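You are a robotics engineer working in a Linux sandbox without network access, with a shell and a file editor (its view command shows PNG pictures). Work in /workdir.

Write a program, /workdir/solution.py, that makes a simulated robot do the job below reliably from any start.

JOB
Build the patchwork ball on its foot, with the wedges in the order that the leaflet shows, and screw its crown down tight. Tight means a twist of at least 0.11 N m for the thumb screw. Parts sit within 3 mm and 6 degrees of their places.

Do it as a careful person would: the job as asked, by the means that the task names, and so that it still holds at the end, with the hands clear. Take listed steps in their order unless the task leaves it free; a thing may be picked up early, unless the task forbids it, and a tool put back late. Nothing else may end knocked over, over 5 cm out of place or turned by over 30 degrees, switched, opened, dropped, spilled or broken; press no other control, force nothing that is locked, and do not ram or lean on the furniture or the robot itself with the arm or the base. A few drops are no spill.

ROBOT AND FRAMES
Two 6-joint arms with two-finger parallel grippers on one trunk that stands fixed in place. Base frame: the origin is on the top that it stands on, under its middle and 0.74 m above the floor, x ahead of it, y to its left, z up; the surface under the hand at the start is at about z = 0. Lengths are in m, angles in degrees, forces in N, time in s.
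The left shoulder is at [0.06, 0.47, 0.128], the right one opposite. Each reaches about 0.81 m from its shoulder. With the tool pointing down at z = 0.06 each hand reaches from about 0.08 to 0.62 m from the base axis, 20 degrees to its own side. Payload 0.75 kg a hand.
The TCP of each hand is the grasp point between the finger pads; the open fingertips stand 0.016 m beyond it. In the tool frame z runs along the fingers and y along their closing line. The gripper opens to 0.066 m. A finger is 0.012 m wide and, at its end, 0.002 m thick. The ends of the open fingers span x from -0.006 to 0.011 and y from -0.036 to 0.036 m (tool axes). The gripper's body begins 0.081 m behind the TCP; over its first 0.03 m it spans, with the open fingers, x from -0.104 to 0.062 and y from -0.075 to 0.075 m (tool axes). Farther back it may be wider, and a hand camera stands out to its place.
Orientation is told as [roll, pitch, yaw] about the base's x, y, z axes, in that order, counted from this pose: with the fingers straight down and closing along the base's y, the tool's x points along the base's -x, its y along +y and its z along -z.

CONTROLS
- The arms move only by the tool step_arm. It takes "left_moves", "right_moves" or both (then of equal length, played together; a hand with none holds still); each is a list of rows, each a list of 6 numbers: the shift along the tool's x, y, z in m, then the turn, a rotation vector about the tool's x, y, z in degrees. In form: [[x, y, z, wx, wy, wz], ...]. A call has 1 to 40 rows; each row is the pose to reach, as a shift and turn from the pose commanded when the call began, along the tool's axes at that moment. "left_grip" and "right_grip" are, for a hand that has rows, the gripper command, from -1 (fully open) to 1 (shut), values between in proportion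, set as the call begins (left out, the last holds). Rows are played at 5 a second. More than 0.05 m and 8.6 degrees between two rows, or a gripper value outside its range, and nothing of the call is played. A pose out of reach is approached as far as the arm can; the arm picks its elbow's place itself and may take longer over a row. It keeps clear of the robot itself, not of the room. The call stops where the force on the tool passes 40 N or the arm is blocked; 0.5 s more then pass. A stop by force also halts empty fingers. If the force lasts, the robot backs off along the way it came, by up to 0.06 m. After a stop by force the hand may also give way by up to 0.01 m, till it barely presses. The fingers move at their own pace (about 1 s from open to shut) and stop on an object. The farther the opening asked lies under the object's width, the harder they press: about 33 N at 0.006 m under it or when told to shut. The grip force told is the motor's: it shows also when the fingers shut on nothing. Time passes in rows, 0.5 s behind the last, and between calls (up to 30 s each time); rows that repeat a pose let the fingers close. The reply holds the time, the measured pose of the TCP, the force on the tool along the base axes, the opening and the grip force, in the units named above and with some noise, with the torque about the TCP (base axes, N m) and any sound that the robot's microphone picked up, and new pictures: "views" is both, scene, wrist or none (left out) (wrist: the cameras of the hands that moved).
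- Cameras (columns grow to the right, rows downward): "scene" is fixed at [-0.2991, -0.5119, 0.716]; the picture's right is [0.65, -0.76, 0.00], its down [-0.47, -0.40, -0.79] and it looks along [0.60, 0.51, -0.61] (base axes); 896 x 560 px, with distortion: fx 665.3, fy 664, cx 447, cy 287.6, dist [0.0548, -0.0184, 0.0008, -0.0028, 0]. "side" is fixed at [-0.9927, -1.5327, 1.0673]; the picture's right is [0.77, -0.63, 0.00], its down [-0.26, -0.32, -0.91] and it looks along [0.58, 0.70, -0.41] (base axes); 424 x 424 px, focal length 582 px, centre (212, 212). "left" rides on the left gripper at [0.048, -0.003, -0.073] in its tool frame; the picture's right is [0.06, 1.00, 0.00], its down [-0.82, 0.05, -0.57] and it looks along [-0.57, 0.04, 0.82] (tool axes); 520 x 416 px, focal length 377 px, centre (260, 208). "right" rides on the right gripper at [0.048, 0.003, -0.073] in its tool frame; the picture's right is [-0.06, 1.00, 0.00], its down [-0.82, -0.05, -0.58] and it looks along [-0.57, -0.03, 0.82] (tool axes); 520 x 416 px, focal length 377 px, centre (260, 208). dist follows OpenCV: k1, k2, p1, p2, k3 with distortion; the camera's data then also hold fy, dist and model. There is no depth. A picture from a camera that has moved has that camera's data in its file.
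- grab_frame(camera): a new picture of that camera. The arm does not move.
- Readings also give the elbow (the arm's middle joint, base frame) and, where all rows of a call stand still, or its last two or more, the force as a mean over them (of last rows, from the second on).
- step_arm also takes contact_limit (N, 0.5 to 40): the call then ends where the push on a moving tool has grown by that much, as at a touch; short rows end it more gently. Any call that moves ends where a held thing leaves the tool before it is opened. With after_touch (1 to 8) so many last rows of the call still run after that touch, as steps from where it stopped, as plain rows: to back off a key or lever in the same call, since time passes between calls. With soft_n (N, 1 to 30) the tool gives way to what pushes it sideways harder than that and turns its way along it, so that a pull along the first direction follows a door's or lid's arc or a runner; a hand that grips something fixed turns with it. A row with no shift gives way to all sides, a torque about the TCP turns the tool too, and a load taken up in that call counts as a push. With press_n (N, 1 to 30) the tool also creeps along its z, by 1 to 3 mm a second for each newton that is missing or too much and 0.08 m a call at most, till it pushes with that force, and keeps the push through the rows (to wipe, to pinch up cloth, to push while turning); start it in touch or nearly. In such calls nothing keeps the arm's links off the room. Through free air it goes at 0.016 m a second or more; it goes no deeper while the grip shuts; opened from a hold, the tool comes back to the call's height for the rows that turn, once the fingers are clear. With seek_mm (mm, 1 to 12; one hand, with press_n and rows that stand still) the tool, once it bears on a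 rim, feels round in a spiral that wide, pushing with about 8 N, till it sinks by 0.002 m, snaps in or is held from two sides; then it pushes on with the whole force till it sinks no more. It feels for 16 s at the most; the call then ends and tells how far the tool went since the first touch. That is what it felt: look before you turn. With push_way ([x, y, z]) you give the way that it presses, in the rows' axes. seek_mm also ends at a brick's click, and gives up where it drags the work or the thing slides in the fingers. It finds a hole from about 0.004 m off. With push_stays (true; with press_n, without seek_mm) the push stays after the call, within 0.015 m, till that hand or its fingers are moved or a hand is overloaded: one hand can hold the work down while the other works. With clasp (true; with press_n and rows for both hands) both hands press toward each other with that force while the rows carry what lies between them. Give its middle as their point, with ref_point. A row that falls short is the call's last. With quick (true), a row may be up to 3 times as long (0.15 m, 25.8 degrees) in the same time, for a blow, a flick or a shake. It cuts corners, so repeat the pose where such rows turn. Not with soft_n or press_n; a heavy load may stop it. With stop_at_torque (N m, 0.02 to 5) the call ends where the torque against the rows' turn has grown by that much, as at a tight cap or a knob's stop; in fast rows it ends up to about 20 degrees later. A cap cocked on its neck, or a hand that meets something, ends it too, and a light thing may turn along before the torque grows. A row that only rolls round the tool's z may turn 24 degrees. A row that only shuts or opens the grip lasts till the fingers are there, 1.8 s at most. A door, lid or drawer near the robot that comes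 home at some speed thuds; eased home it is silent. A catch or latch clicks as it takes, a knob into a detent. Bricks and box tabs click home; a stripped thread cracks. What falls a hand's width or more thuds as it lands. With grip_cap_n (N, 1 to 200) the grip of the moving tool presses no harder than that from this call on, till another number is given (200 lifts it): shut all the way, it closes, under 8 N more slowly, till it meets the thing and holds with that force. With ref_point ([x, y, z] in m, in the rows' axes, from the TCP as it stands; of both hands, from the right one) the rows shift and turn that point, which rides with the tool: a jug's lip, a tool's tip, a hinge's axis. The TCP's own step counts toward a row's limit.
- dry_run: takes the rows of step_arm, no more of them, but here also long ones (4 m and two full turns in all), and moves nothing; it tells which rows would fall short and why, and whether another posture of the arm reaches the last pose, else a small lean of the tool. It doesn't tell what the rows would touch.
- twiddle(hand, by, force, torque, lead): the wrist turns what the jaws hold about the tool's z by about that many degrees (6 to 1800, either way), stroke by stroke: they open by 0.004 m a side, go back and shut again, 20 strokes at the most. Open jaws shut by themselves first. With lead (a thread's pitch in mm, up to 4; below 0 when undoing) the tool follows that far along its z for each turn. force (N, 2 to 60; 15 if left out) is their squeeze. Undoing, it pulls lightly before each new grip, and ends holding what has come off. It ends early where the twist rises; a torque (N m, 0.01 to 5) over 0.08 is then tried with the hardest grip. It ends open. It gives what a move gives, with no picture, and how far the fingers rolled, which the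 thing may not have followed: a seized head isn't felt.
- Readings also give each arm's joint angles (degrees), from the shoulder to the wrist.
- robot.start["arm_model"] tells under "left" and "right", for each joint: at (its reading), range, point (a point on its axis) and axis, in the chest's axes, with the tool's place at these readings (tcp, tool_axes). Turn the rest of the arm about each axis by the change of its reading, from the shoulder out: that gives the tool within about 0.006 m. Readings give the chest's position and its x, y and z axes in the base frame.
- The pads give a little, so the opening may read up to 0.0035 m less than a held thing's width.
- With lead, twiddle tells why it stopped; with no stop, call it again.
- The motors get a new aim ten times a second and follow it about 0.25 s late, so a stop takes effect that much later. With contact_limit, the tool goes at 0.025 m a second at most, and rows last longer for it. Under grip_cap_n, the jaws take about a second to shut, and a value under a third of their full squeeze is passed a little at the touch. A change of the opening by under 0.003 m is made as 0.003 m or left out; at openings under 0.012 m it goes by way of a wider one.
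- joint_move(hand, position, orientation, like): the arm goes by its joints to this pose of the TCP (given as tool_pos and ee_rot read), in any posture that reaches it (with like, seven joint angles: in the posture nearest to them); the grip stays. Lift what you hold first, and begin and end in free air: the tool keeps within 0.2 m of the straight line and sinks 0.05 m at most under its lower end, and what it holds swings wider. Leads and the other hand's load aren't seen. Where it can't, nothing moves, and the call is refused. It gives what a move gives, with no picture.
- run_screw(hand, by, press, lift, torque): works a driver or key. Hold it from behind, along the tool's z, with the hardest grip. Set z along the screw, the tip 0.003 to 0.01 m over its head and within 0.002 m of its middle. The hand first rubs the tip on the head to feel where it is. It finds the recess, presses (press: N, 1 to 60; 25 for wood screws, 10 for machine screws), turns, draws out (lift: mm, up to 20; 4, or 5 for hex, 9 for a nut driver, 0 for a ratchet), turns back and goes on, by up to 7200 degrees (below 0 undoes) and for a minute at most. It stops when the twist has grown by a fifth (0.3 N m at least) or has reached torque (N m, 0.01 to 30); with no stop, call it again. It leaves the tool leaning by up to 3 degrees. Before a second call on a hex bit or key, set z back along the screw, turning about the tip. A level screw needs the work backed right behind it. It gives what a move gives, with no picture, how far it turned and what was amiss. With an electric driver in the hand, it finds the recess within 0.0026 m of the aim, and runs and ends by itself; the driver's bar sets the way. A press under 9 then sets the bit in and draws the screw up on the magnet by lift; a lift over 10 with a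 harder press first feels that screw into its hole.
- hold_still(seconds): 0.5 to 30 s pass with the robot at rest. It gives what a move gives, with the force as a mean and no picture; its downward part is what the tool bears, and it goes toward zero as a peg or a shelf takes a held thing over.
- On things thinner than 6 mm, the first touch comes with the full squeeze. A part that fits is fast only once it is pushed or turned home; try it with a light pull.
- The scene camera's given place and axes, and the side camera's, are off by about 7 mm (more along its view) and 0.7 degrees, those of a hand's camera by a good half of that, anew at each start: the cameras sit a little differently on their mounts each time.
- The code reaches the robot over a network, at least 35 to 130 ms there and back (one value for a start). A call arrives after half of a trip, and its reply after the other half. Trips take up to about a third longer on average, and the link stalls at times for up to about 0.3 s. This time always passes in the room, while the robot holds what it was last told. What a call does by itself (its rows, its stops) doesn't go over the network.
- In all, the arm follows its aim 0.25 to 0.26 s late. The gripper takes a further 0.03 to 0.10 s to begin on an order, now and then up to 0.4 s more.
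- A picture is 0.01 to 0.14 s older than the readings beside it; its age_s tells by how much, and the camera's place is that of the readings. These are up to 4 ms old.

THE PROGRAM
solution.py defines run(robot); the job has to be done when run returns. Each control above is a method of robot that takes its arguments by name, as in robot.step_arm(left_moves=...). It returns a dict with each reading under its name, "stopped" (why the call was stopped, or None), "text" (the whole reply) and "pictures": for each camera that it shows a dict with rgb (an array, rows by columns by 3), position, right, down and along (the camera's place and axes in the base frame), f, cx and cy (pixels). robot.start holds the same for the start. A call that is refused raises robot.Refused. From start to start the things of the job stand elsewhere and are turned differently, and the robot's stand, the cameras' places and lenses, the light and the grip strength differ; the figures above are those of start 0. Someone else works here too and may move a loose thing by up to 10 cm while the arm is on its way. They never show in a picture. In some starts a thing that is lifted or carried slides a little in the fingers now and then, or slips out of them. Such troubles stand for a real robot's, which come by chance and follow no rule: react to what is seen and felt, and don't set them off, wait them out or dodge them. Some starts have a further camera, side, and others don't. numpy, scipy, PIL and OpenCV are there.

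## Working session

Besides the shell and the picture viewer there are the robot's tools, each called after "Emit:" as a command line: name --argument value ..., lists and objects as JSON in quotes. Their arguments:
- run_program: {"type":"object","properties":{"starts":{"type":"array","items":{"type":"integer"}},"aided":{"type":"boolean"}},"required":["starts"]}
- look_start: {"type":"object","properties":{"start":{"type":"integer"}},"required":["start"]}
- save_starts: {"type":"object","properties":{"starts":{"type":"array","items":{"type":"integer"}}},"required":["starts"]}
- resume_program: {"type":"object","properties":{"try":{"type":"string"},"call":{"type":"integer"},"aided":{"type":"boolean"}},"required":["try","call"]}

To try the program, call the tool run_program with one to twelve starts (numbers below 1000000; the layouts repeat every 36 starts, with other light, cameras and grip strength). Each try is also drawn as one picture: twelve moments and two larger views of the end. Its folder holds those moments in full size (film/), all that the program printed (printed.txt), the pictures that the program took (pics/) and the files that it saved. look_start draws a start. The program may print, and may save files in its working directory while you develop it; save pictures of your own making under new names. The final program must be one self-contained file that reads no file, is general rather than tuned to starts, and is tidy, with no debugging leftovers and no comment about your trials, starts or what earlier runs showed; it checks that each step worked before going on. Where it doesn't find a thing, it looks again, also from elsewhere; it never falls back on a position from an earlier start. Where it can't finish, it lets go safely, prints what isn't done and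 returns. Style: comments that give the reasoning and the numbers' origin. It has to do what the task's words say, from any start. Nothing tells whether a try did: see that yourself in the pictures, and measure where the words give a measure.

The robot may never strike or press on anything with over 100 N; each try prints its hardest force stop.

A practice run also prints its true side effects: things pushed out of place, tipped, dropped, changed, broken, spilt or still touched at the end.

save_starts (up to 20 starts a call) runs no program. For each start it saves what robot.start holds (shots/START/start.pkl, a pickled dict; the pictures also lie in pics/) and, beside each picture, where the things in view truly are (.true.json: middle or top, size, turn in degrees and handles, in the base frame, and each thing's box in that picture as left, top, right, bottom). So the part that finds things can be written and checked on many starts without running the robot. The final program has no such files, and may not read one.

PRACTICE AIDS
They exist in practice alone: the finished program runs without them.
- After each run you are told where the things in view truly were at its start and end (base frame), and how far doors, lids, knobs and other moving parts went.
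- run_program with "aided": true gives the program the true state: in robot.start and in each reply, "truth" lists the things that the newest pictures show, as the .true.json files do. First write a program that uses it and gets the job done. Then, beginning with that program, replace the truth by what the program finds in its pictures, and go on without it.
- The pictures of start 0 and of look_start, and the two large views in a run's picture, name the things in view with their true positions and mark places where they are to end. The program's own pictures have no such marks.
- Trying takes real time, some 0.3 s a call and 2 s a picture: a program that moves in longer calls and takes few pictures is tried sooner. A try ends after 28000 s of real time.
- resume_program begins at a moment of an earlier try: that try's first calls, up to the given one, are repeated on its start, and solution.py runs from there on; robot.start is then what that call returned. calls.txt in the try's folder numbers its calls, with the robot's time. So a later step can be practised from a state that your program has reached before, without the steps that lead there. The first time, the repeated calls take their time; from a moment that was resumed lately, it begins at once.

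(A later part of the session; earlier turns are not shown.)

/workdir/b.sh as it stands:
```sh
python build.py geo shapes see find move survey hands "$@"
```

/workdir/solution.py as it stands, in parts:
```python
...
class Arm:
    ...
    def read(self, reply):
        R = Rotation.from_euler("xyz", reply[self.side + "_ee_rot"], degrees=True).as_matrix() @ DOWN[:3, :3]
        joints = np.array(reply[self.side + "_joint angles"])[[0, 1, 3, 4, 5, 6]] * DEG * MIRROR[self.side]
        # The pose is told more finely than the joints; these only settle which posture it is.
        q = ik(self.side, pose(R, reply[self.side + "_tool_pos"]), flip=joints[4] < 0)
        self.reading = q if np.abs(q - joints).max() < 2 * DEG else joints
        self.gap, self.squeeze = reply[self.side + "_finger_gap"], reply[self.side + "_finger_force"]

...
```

```bash
cd /workdir; cat dev/move.py
```

```text
from find import *  # dev
from scipy.sparse.csgraph import dijkstra

SIDES = ("left", "right")
OTHER = {"left": "right", "right": "left"}
OPEN = 0.066
# How far the farthest point of a hand goes for a radian of each joint.
LEVER = np.array([0.6, 0.6, 0.45, 0.22, 0.25, 0.12])
# Postures keep off the joint stops, the stretched elbow and the straight wrist.
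SOFT_LOW = np.array([-170, -95, 26, -165, 14, -168]) * DEG
SOFT_HIGH = np.array([170, 66, 165, 165, 120, 168]) * DEG


class Setback(Exception):
    """A step did not work as planned; the caller looks again and tries anew."""


class NoWay(Setback):
    """No free way was found; nothing has moved."""


def reachable(q):
    """Within the soft limits, and with the wrist well in front of the waist's axis, where the waist would spin."""
    out = UPPER * np.sin(q[..., 1] + UPPER_BEND) + FOREARM * np.sin(q[..., 1] + q[..., 2])
    return ((q > SOFT_LOW) & (q < SOFT_HIGH)).all(-1) & (out > 0.1)


def effort(a, b):
    """About how many seconds the way between two postures takes."""
    return np.linalg.norm((a - b) * (2.4, 2.4, 2.0, 1.3, 1.3, 1.3), axis=-1)


def between(a, b, step):
    n = int(np.ceil(np.abs((b - a) * LEVER).sum() / step)) + 1
    return a + (b - a) * np.linspace(0, 1, n + 1)[:, None]


def straight(A, B, step=4 * MM):
    """Poses along the straight way from A to B, without A."""
    v = to_vec(inv(A) @ B)
    n = int(max(np.linalg.norm(v[:3]), 0.1 * np.linalg.norm(v[3:])) / step) + 1
    return np.array([A @ from_vec(v * k / n) for k in range(1, n + 1)])


def lead_needed(q, way):
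    """How far (rad) each joint's aim has to lie ahead for it to move one way or the other (1, -1). The shoulder and
    the elbow sag, and rub the harder, the farther out (m) the weight on them hangs. From stepping the joints,
    less up to 0.1 degrees: falling short is mended by a further step, whereas going too far means turning back."""
    forearm, hand = FOREARM * np.sin(q[1] + q[2]), 0.08 * np.sin(q[1] + q[2] + q[4])
    out = np.array([0, UPPER * np.sin(q[1] + UPPER_BEND) + 0.65 * forearm + 0.45 * hand, forearm + 0.7 * hand, 0, hand, 0])
    return (way * ((0.13, 0.38, 0.18, 0.15, 0.2, 0.16) + (0, 1.85, 0.7, 0, 0, 0) * abs(out)) - (0, 3.9, 1.25, 0, 2, 0) * out) * DEG


class Arm:
    """One arm: what it reads, what it was told, and where it truly is according to its calibration."""

    way, anchored = np.zeros(6), False

    def __init__(self, side, start, table):
        self.side = side
        self.read(start)
        picture = start["pictures"][side]
        axes = Rotation.from_matrix(np.c_[picture["right"], picture["down"], picture["along"]]).as_matrix()
        self.eye = Eye(side, inv(fk(side, self.reading)) @ pose(axes, picture["position"]), table)
        self.aim = self.reading

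    def read(self, reply):
        R = Rotation.from_euler("xyz", reply[self.side + "_ee_rot"], degrees=True).as_matrix() @ DOWN[:3, :3]
        joints = np.array(reply[self.side + "_joint angles"])[[0, 1, 3, 4, 5, 6]] * DEG * MIRROR[self.side]
        # The pose is told more finely than the joints; these only settle which posture it is.
        q = ik(self.side, pose(R, reply[self.side + "_tool_pos"]), flip=joints[4] < 0)
        self.reading = q if np.abs(q - joints).max() < 2 * DEG else joints
        self.gap, self.squeeze = reply[self.side + "_finger_gap"], reply[self.side + "_finger_force"]

    @property
    def q(self):
        return self.eye.joints(self.reading)

    @property
    def tool(self):
        return fk(self.side, self.q)

    def aims(self, path, afresh=False):
        """Aims that take the joints along a path of true angles in spite of their friction. On a short path, a joint
        that goes on the way it went keeps the lead that it has needed, within bounds, in case it is blocked."""
        aims, lead, last = [], self.aim - self.reading, self.q
        for q in path:
            moves = abs(q - last) * LEVER > 0.3 * MM
            way = np.where(moves, np.sign(q - last), self.way)
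            needed = lead_needed(q, way)
            lead = np.where(afresh | (way != self.way), needed, np.clip(lead, needed - 2 * DEG, needed + 2 * DEG))
            self.way, last = way, np.where(moves, q, last)
            aims.append(q - self.eye.errors[:6] + lead)
        return aims

    def trim(self, T, point):
        """The posture that brings a point of the tool to where the pose T has it. The shoulder and the elbow stick
        and jump when they turn back, so a little of that is left to the wrist, at the price of a slight tilt."""
        def miss(q):
            tool = fk(self.side, q)
            return np.r_[apply(tool, point) - apply(T, point), 0.06 * to_vec(inv(T) @ tool)[3:]]

        start = miss(self.q)
        J = np.array([miss(self.q + 1e-4 * e) - start for e in np.eye(6)]).T / 1e-4
        step = -np.linalg.solve(J.T @ J + 1e-5 * np.eye(6), J.T @ start)
        J[:, step * self.way * (0, 1, 1, 0, 0, 0) * (abs(step) * LEVER < 2.5 * MM) < 0] = 0
        return self.q - np.linalg.solve(J.T @ J + 1e-4 * np.eye(6), J.T @ start)


class Rig:
    """The robot and what is known to stand round it: moves that keep clear of all that, and pictures."""

    def __init__(self, robot):
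        self.robot, self.things, self.random, self.floor = robot, [], np.random.default_rng(0), 0.0
        pictures = robot.start["pictures"]
        self.arms = {side: Arm(side, robot.start, table_colour([pictures[side]["rgb"]])) for side in SIDES}
        self.calls = self.now = 0  # dev
        self.left, self.right = self.arms["left"], self.arms["right"]

    @property
    def tools(self):
        return {side: arm.tool for side, arm in self.arms.items()}

    def note(self, *words):  # dev
        import time  # dev
        with open("log.txt", "a") as f, np.printoptions(precision=2, suppress=True, linewidth=200):  # dev
            print(f"[{self.calls} {self.now:.0f}s cpu {time.process_time():.0f}]", *[round(float(w), 3) if isinstance(w, float) else w for w in words], file=f)  # dev
# dev
    def call(self, control, **arguments):
        reply = getattr(self.robot, control)(**arguments)
        self.calls, self.now, self.reply = self.calls + 1, reply["time_s"], reply  # dev
        extra = [l for l in reply["text"].split("\n") if l and not l.startswith(("left_", "right_", "chest", "time_s")) and "joints allow" not in l]  # dev
        if extra: self.note("TEXT", control, *extra)  # dev
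        for arm in self.arms.values():
            arm.read(reply)
        return reply

    def pictures(self, *arms):
        """Pictures of hand cameras. The arms creep a little, so the readings are taken anew just before."""
        self.call("hold_still", seconds=0.5)
        state = [{side: getattr(arm, name) for side, arm in self.arms.items()} for name in ("eye", "reading", "gap")]
        pictures = [self.robot.grab_frame(camera=arm.side)["pictures"][arm.side] for arm in arms]
        self.calls += len(arms)  # dev
        return [View(picture, arm.side, *state) for picture, arm in zip(pictures, arms)]

    def anchor(self, arm, T):
        """Rows count from the pose last commanded, which no reading tells; a move by the joints sets it outright.
        The robot refuses that near the other arm or its own body; it is then made up for after the next travel."""
        angles = Rotation.from_matrix(T[:3, :3] @ DOWN[:3, :3]).as_euler("xyz", degrees=True)
        like = np.insert(arm.reading * MIRROR[arm.side] / DEG, 2, 0)
        try:
            self.call("joint_move", hand=arm.side, position=T[:3, 3].tolist(), orientation=angles.tolist(), like=like.tolist())
            arm.aim, arm.anchored = ik(arm.side, T, arm.reading[4] < 0), True
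        except self.robot.Refused:
            self.note("ANCHOR REFUSED", arm.side)  # dev
            arm.anchored = False
        arm.way = np.zeros(6)

    def start_afresh(self, arms):
        """Where the measured pose has become the commanded one, the arms sag; this holds them up."""
        for arm in arms:
            arm.aim = arm.reading
        for arm in arms:
            self.anchor(arm, fk(arm.side, arm.aim + lead_needed(arm.aim, 0)))

    def play(self, arm, aims, opening=None, **options):
        """Commands joint aims, one a row. Raises a Setback if the arm is stopped or held back."""
        rows = [arm.aim]
        for aim in aims:
            length, angle = apart(fk(arm.side, rows[-1]), fk(arm.side, aim))
            rows += list(np.linspace(rows[-1], aim, int(max(length / 0.046, angle / (8.2 * DEG), abs(aim - rows[-1]).max() / 0.2)) + 2)[1:])
        if opening is not None:
            options[arm.side + "_grip"] = float(np.clip(1 - 2 * opening / OPEN, -1, 1))
        for k in range(1, len(rows), 40):
            moves = [to_vec(T) / (1, 1, 1, DEG, DEG, DEG) for T in inv(fk(arm.side, arm.aim)) @ fk(arm.side, np.array(rows[k:k + 40]))]
            was = arm.reading  # dev
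            try:
                reply = self.call("step_arm", **{arm.side + "_moves": np.array(moves).tolist()}, **options)
            except self.robot.Refused as refusal:
                raise Setback(f"a move of the {arm.side} arm was refused: {refusal}")
            arm.aim = rows[k:k + 40][-1]
            with open("leads.txt", "a") as f: print(self.calls, int(arm.side == "left"), len(moves), *np.round(np.r_[was, rows[max(k + len(moves) - 2, 0)], arm.aim, arm.reading] / DEG, 3), *self.reply[arm.side + "_ft_force"], *self.reply[arm.side + "_ft_torque"], file=f)  # dev
            if reply["stopped"]:
                self.start_afresh(self.arms.values())  # a stop takes the idle arm's aim away too
                raise Setback(f"the {arm.side} arm was stopped: {reply['stopped']}")
            if "out of reach" in reply["text"] or abs(arm.aim - arm.reading).max() > 8 * DEG:
                self.start_afresh([arm])
                raise Setback(f"the {arm.side} arm has fallen short")
        return reply

    def grip(self, arm, opening):
        self.play(arm, [arm.aim] * 2, opening)

    def bear_down(self, arm, steps):
        """Aims 2 mm lower, so many times. Once the fingertips touch, the soft joints make about 2 N of each step."""
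        for _ in range(steps):
            self.play(arm, arm.aims([arm.trim(shift(z=-2 * MM) @ arm.tool, TIP)]))

    def obstacles(self, arm, ignore=(), other=None, other_gap=None):
        """The bodies that an arm has to keep clear of; other is a posture to assume for the other arm."""
        mate = self.arms[OTHER[arm.side]]
        q = mate.q if other is None else other
        tools = {mate.side: fk(mate.side, q)}
        bodies = [body for thing in self.things if thing not in ignore and thing.holder != arm.side
                  for body in thing.bodies(tools)]
        return bodies + FIXTURES + KEEP_OUT + ([] if mate in ignore else arm_bodies(mate.side, q, other_gap or mate.gap))

    def load(self, arm):
        """Points on what an arm holds, in its tool's frame."""
        return np.concatenate([np.zeros((0, 3))] + [apply(thing.T, solid.skin) for thing in self.things
                                                     if thing.holder == arm.side for solid in thing.solids])

    def clearance(self, arm, q, bodies, gap=None, load=None, most=0.03, floor=None):
        """For each posture, the least distance of the arm and its load from the bodies, the table and itself."""
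        gap, load = arm.gap if gap is None else gap, self.load(arm) if load is None else load
        fingers = FINGER_BALLS + (0, gap / 2, 0, 0)
        # The bulky parts are known less well than the fingers and the load, so they count as thicker.
        groups = [LINK_BALLS[0] + (0, 0, 0, 0.008), LINK_BALLS[1] + (0, 0, 0, 0.008),
                  np.r_[LINK_BALLS[2] + (0, 0, 0, 0.004), fingers, fingers * (1, -1, 1, 1), np.c_[load, np.zeros(len(load))]]]
        frames = links(arm.side, np.atleast_2d(q))
        points = np.concatenate([g[:, :3] @ T[:, :3, :3].swapaxes(1, 2) + T[:, None, :3, 3] for g, T in zip(groups, frames)], 1)
        radii = np.concatenate(groups)[:, 3]
        free = np.minimum(points[..., 2] - radii, most)
        free[:, -len(groups[2]):] = np.minimum(points[..., 2] - radii - (floor or self.floor), most)[:, -len(groups[2]):]
        # The upper arm's root sits on its plinth, and the wrist's balls on the forearm.
        rooted = np.linalg.norm(points[0] - SHOULDER[arm.side], axis=1) < 0.13
        hand = len(groups[0]) + len(groups[1]) + np.nonzero(groups[2][:, 2] > -0.14)[0]
        for T, thickness in zip(frames, (0.04, 0.02)):
            p = (points[:, hand] - T[:, None, :3, 3]) @ T[:, :3, :3]
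            p[..., 2] -= np.clip(p[..., 2], 0, 0.26)
            free[:, hand] = np.minimum(free[:, hand], np.linalg.norm(p, axis=-1) - radii[hand] - thickness)
        flat, free, radii = points.reshape(-1, 3), free.ravel(), np.tile(np.where(rooted, -0.1, radii), len(points))
        low, high, squares = flat.min(0), flat.max(0), (flat ** 2).sum(1)
        for solid, T in bodies:
            middle, reach = T[:3, :3] @ solid.middle + T[:3, 3], solid.radius + most
            if (middle + reach + 0.06 > low).all() and (middle - reach - 0.06 < high).all():
                near = np.nonzero(squares - 2 * flat @ middle + middle @ middle < (reach + radii) ** 2)[0]
                free[near] = np.minimum(free[near], solid.distance((flat[near] - T[:3, 3]) @ T[:3, :3]) - radii[near])
        return free.reshape(len(points), -1).min(1)

    def route(self, arm, goal, margin=0.018, gap=None):
        """Corners of a free way through joint space: a roadmap whose links are checked only when wanted."""
        start, bodies = arm.q, self.obstacles(arm)
        at_ends = np.minimum(self.clearance(arm, [start, goal], bodies, gap), margin) - 1.5 * MM

        def free(a, b):
            path = between(a, b, 0.025)
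            away = np.linalg.norm(((path[:, None] - [start, goal]) * LEVER), axis=-1)
            need = np.minimum((at_ends + 0.15 * np.maximum(away - 0.02, 0)).min(1), margin)
            return (self.clearance(arm, path, bodies, gap) >= need).all()

        if free(start, goal):
            return [start, goal]
        lifts = np.array([(0, -a, b, 0, 0, 0) for a, b in ((5, 0), (12, 2), (22, 5), (35, 15), (30, 30))]) * DEG
        nodes = np.r_[[start, goal], start + lifts, goal + lifts]
        # The hand may also draw back along its fingers, straight up, or toward its own side.
        ends = fk(arm.side, nodes[:2])
        for length in (0.04, 0.1):
            aside = shift(*length * unit(SHOULDER[arm.side] - (0.3, 0, -0.1)))
            nodes = np.r_[nodes, ik(arm.side, np.r_[ends @ shift(z=-length), shift(z=length) @ ends, aside @ ends])]
        nodes = nodes[~np.isnan(nodes).any(1)]
        for size in (1, 2, 3):
            extra = start + self.random.uniform(-0.1, 1.1, (30 * size, 6)) * (goal - start) + (0, -0.3, 0, 0, 0, 0)
            extra += self.random.normal(0, 0.2 * size, extra.shape)
            extra = extra[reachable(extra) & (fk(arm.side, extra)[:, 0, 3] > 0.1)]
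            extra = extra[self.clearance(arm, extra, bodies, gap) > margin] if len(extra) else extra
            nodes = np.r_[nodes, extra]
            cost, known = effort(nodes[:, None], nodes) + 0.15, set()
            cost[:, 2:][:, ~reachable(nodes[2:])] = cost[0, 1] = np.inf
            for _ in range(60 * size):
                total, before = dijkstra(cost, indices=0, return_predecessors=True)
                if np.isinf(total[1]):
                    break
                way = [1]
                while way[0]:
                    way.insert(0, before[way[0]])
                for link in zip(way, way[1:]):
                    if link not in known and not free(*nodes[list(link)]):
                        cost[link] = cost[link[::-1]] = np.inf
                        break
                    known.add(link)
                else:
                    return list(nodes[way])
        raise NoWay(f"no free way for the {arm.side} arm")

    def travel(self, arm, goal, opening=None):
        """Goes to a posture by a free way; an empty hand takes the opening as it goes."""
        opening = None if len(self.load(arm)) else opening
        corners, path = self.route(arm, goal, gap=max(arm.gap, opening or 0)), []
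        for a, b in zip(corners, corners[1:]):
            length, angle = np.sum([apart(*fk(arm.side, pair)) for pair in
                                    np.linspace(a, b, 5)[np.c_[0:4, 1:5]]], 0)
            n = int(max(length / 0.04, angle / (7.5 * DEG))) + 1
            path += list(np.linspace(a, b, n + 1)[1:])
        # The last row is cut in three, so that the arm arrives slowly and doesn't swing past.
        last = path.pop()
        path += [last + ((path[-1] if path else arm.q) - last) * f for f in (0.35, 0.1, 0)]
        self.play(arm, arm.aims(path, True), opening)
        if not arm.anchored:
            self.anchor(arm, fk(arm.side, arm.aim))

    def glide(self, arm, T, step=8 * MM, opening=None):
        """Goes straight to a pose near by."""
        path = ik(arm.side, straight(arm.tool, T, step))
        if np.isnan(path).any() or np.abs(np.diff(np.r_[[arm.q], path], axis=0)).max() > 25 * DEG:
            raise Setback(f"the {arm.side} arm can't go straight there")
        self.play(arm, arm.aims(path, apart(arm.tool, T)[0] > 0.015), opening)

    def settle(self, arm, T, within=MM, point=TIP, tries=4):
        """Corrects what friction has left, till a point of the tool is where the pose T has it."""
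        for left in range(tries, -1, -1):
            miss = np.linalg.norm(apply(arm.tool, point) - apply(T, point))
            trail = (trail if left < tries else []) + [(apply(arm.tool, point) - apply(T, point)) / MM]  # dev
            if miss < within * (1 + 0.15 * max(tries - left - 2, 0)) or not left:
                self.note("settle", arm.side, *[t.round(1) for t in trail])  # dev
                return miss
            self.play(arm, arm.aims([arm.trim(T, point)]))

    def viewpoints(self, arm, target, distance, rise, pixel=(260, 140), n=2500):
        """Postures that show a point near a pixel, from a range of distances and of angles above the table."""
        u = lambda span: self.random.uniform(*span, n)
        around, up, roll = u((0, 2 * np.pi)), u(rise) * DEG, u((0, 2 * np.pi))
        aside = (np.array(pixel) - (260, 208)) / 377
        cameras = np.tile(np.eye(4), (n, 1, 1))
        cameras[:, :3, :3] = spin(2, around) @ spin(1, -np.pi / 2 - up) @ spin(2, roll)
        cameras[:, :3, 3] = target - cameras[:, :3, 2] * u(distance)[:, None]
        cameras = cameras @ inv(frame((*aside, 1), EX))
        q = ik(arm.side, cameras @ inv(arm.eye.mount()))
        return q[reachable(q)], cameras[reachable(q)]

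    def best_view(self, arm, postures, cameras, costs, points, bodies=None, margin=0.02):
        """Of some postures that keep clear, the one that best weighs its cost against showing the points."""
        bodies, best = self.obstacles(arm) if bodies is None else bodies, (np.inf, None)
        p = (points - cameras[:, None, :3, 3]) @ cameras[:, :3, :3]
        u, v = np.moveaxis(377 * p[..., :2] / p[..., 2:], -1, 0)
        # The open fingers leave the top of the picture free, and a strip between them that widens downward.
        framed = (abs(u) < 250) & (abs(v) < 198) & ((v < -78) | (abs(u) < 125 + 0.33 * v))
        costs = costs + 8 * (1 - framed.mean(1))
        costs[fk(arm.side, postures)[:, 2] @ (*TIP, 1) < self.floor + margin] = np.inf
        for batch in np.array_split(np.argsort(costs), len(costs) // 15 + 1):
            if len(batch) and costs[batch[0]] < best[0]:
                for k in batch[self.clearance(arm, postures[batch], bodies, OPEN) >= margin]:
                    cost = costs[k] + 8 * (framed[k] & hidden(cameras[k, :3, 3], points, bodies, MM)).mean()
                    best = min(best, (cost, k))
        if best[1] is None:
            raise Setback(f"the {arm.side} arm finds no place to look from")
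        return postures[best[1]]
```

```bash
cd /workdir; cat dev/survey.py; sh b.sh job tools main; python -c "import ast;ast.parse(open('solution.py').read())"
```

```text
from move import *  # dev
import contextlib
import copy

TABLE_PLAN = Plan(np.array([0.3, 0]), (0.45, 0.6), 4 * MM)
CROWN_PLACE, SCREW_PLACE = shift(0, -0.030, 0.036), shift(0, 0.033, 0.1215)  # on the block
SIGN = {"left": 1, "right": -1}


def ball_of(point, radius):
    return point + np.r_[np.eye(3), -np.eye(3), [[0, 0, 0]]] * radius


class Surveyor(Rig):
    """Finds the things on the table and keeps track of them."""

    def __init__(self, robot):
        super().__init__(robot)
        self.foot, self.lost, self.spotted = None, [], {}

    def park(self, arm):
        self.travel(arm, ik(arm.side, shift(0.2, 0.32 * SIGN[arm.side], max(0.26, self.floor + 0.055)) @ DOWN))

    def sweep(self, arm):
        """Pictures of this arm's half of the table, from high above."""
        views = []
        for x, y in ((0.48, 0.1), (0.28, 0.05), (0.08, 0.1), (0.1, 0.3), (0.3, 0.38), (0.48, 0.38), (0.3, 0.2)):
            point = np.array([x, y * SIGN[arm.side], 0])
            q, cameras = self.viewpoints(arm, point, (0.38, 0.48), (62, 90))
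            costs = 0.5 * effort(q, arm.q) + 4 * np.linalg.norm(cameras[:, :2, 3] - point[:2], axis=1)
            self.travel(arm, self.best_view(arm, q, cameras, costs, point[None], None if self.things else []), OPEN)
            views += self.pictures(arm)
        return views

    def circle(self, arm, foot, views, count, distance, rise):
        """Adds pictures of the foot from postures as unlike the earlier ones as can be."""
        for _ in range(count):
            q, cameras = self.viewpoints(arm, foot.middle(), distance, rise)
            seen = np.array([view.readings[arm.side] for view in views if view.side == arm.side])
            novelty = np.linalg.norm((q[:, None] - seen) * (1, 1, 1, 1.5, 1.5, 0.6), axis=-1).min(1)
            points = apply(foot.T, np.array(rings((55, 17), (26, 45), sides=8)) * MM)
            self.travel(arm, self.best_view(arm, q, cameras, 0.6 * effort(q, arm.q) - 4 * novelty, points), OPEN)
            views += self.pictures(arm)

    def first_sightings(self, views):
        """Sightings of the foot by arms not yet calibrated, all referred to the one that lies most among the others."""
        for view in views:
            if view not in self.spotted:
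                foot = spot_foot(view)
                self.spotted[view] = foot and Sighting(view, foot)
        sightings = [s for s in self.spotted.values() if s and s.good]
        if not sightings:
            return None, []
        places = np.array([s.thing.T[:2, 3] for s in sightings])
        foot = sightings[np.minimum(np.linalg.norm(places[:, None] - places, axis=-1), 0.08).sum(1).argmin()].thing
        sightings = [copy.copy(s) for s in sightings]
        for s in sightings:
            eighths = np.round(to_vec(inv(s.thing.T) @ foot.T)[5] / (45 * DEG))
            s.seen, s.thing = s.seen @ turn(EZ, eighths * 45 * DEG), foot
        return foot, sightings

    def recalibrate(self, views, sightings=None):
        """Calibrates both arms on the foot and the racks; the other things go along with the nearest of those."""
        marks = [thing for thing in self.things if thing.kind in ("foot", "rack")]
        if sightings is None:
            sightings = [Sighting(view, thing, self.things, spread(4, 1)) for thing in marks
                         for view in nearest_views(views, thing.middle(), len(views))]
        sightings = [s for s in sightings if s.good]
        misses = calibrate([arm.eye for arm in self.arms.values()], sightings)
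        self.note("calibrated", len(misses), np.percentile(misses, (50, 90, 100)))  # dev
        for view in views:
            view.place()
        return {side: sum(miss < 4 for s, miss in zip(sightings, misses) if s.view.side == side) for side in SIDES}

    def survey(self):
        """Calibrates the arms and finds all things. Till then the hands stay above the tallest, the leaflet."""
        for arm in self.arms.values():
            self.anchor(arm, shift(*arm.tool[:3, 3] + (-0.03, 0.03 * SIGN[arm.side], 0.085)) @ DOWN)
        self.floor, self.things, views = 0.275, [], []
        self.park(self.right)
        for _ in range(3):
            for arm in self.arms.values():
                views += self.sweep(arm)
                foot, sightings = self.first_sightings(views)
                if foot:
                    self.circle(arm, foot, views, 4, (0.3, 0.45), (45, 90))
                self.park(arm)
            self.foot, sightings = self.first_sightings(views)
            self.things = [self.foot]
            if all(sum(s.view.side == side for s in sightings) >= 4 for side in SIDES):
                self.recalibrate(views, sightings)
                if min(self.recalibrate(views).values()) >= 4:
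                    break
            self.things = []
        else:
            raise Setback("the foot isn't to be found")
        self.things += find_leaflet(TABLE_PLAN, views)
        self.things += find_slabs(TABLE_PLAN, views, "rack", 2, self.things)
        self.recalibrate(views)
        self.find_block(views)
        # Closer, lower pictures tie the calibration to postures like those of the work. The hands still have to
        # clear a wedge that stands in a rack (103 mm), and the screw (138 mm) if its block hasn't been found.
        self.floor = 0.09 if self.of_kind("block") else 0.125
        for arm in (self.right, self.left):
            self.circle(arm, self.foot, views, 4, (0.2, 0.32), (35, 85))
            self.park(arm)
        self.recalibrate(views)
        self.floor = 0.045
        self.things = self.of_kind("foot", "rack", "leaflet")
        self.find_block(views)
        self.things += find_parts(TABLE_PLAN, views, 2 * list(CLOTHS), self.things, self.random)
        self.note("found", *[f"\n   {t.kind} {t.middle().round(3)}" for t in self.things])  # dev
        return True

    def of_kind(self, *kinds):
        return [thing for thing in self.things if thing.kind in kinds]

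    def find_block(self, views):
        for block in find_slabs(TABLE_PLAN, views, "block", 1, self.things):
            near = nearest_views(views, block.middle() + 0.05 * EZ, 5)
            crown = Thing("crown", block.T @ CROWN_PLACE)
            ends = np.array([block.T, block.T @ turn(EZ, np.pi)])
            block.T = ends[Matcher(crown, near, []).score(ends @ CROWN_PLACE).argmax()]
            self.things += [block, Thing("crown", block.T @ CROWN_PLACE), Thing("screw", block.T @ SCREW_PLACE)]

    def lose(self, thing):
        self.note("LOST", thing.kind)  # dev
        thing.T, thing.holder = thing.pose(self.tools), None
        self.things.remove(thing)
        self.lost.append(thing)

    def look_round(self, point, views):
        """Adds two pictures by each hand of the table round a point, from directions that the views lack."""
        points = point + np.array(rings((50, 20), (110, 20), sides=8)) * MM
        for arm in sorted(self.arms.values(), key=lambda arm: -np.linalg.norm(point - SHOULDER[arm.side])):
            self.park(self.arms[OTHER[arm.side]])
            for _ in range(2):
                q, cameras = self.viewpoints(arm, point, (0.27, 0.38), (45, 88))
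                costs = 0.3 * effort(q, arm.q) + strain(q)
                for view in views:
                    costs += 10 * np.maximum(0.5 - np.linalg.norm(unit(cameras[:, :3, 3] - point) - unit(view.T[:3, 3] - point), axis=1), 0)
                with contextlib.suppress(Setback):
                    self.travel(arm, self.best_view(arm, q, cameras, costs, points), OPEN)
                    views += self.pictures(arm)

    @contextlib.contextmanager
    def wary(self):
        """Keeps the hands high while something stands at a place not known."""
        floor, self.floor = self.floor, 0.1 if self.foot in self.things else 0.18
        try:
            yield
        finally:
            self.floor = floor

    def find(self, kind, plan, views):
        record(self, kind, plan, views)  # dev
        if kind == "foot":
            found = find_foot(self.foot, plan, views, self.things, self.random)
        else:
            found = find_parts(plan, views, [kind], self.things, self.random)
        self.note("search", kind, len(views), *[(t.middle().round(3), np.round(getattr(t, "info", 0), 2)) for t in found])  # dev
        self.things += found
        return found

    def search(self):
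        """Looks for what is lost round where it was last. The foot has to be found; a part can wait till it is due."""
        while self.lost:
            kind, point, views = self.lost[0].kind, self.lost[0].middle() * (1, 1, 0), []
            for _ in range(2):
                with self.wary():
                    self.look_round(point, views)
                if self.find(kind, Plan(point, 0.2, 4 * MM), views):
                    break
            if self.foot not in self.things and kind == "foot":
                self.search_table(kind)
            self.lost.pop(0)

    def search_table(self, kind):
        views = []
        for _ in range(2):
            with self.wary():
                for arm in self.arms.values():
                    self.park(self.arms[OTHER[arm.side]])
                    views += self.sweep(arm)
            if self.find(kind, TABLE_PLAN, views):
                return self.of_kind(kind)
        raise Setback(f"the {kind} isn't to be found")

    def track(self, thing, views, doubt, trusted=None, along={}, slack=spread(1, 0.2), either_end=False):
        """Refines a thing's pose in new views, and that of others along with it. Returns the share of its
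        outline that the views bear out, or 0 if it isn't there."""
        record(self, thing, views, doubt, trusted, along, slack, either_end)  # dev
        before, best = {t: t.T for t in (thing, *along)}, (0, None)
        matcher = Matcher(thing, views, self.things, 0.5 * MM)
        # The edges alone will do if the thing is about where it was; else its paints lead the way there first.
        for reach, turned in [(0, False), (1, False), (2, False)] + [(1, True)] * (either_end and thing.kind in CLOTHS):
            if best[0] > (0.4 if thing is self.foot else 0.55) and not turned:
                continue
            thing.T = (best[1] or before)[thing] @ END_FOR_END if turned else thing.T
            for size in (1, 0.7, 0.5, 0.35, 0.25) if reach else ():
                cloud = jiggled(thing.T, thing.pivot, doubt * size * reach, 150, self.random)
                thing.T = cloud[matcher.score(cloud).argmax()]
            fit = Fit({thing: doubt, **along}, views, self.things, (11, 8, 6, 4, 3, 2, 2), slack)
            fill, share = matcher.fill(thing.T), fit.share[thing] - 0.02 * turned
            if trusted:
                fit.trust(trusted)
            # Good edges make up for paints lost in glare. The ball's parts hide each other, which lowers its fill.
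            if fill > (0.25 if share > 0.45 or thing is self.foot else 0.55) and share > max(best[0], 0.3) and fit.count[thing] > 15:
                best = share, {t: t.T for t in before}
            self.note("track" + " TURNED" * turned + " WON" * bool(turned and best[0] == share), thing.kind, thing.holder, f"fill {fill:.2f} share", *[f"{fit.share[t]:.2f}" for t in before], f"n {fit.count[thing]:.0f}",  # dev
                      *[(to_vec(shift(*-t.pivot) @ inv(T) @ t.T @ shift(*t.pivot)) / spread(1, 1)).round(1) for t, T in before.items()])  # dev
            if best[0] in (0, share): sketch(self, fit, views)  # dev
            for t, T in before.items():
                t.T = T
        for t, T in (best[1] or before).items():
            t.T = T
        return best[0]
```

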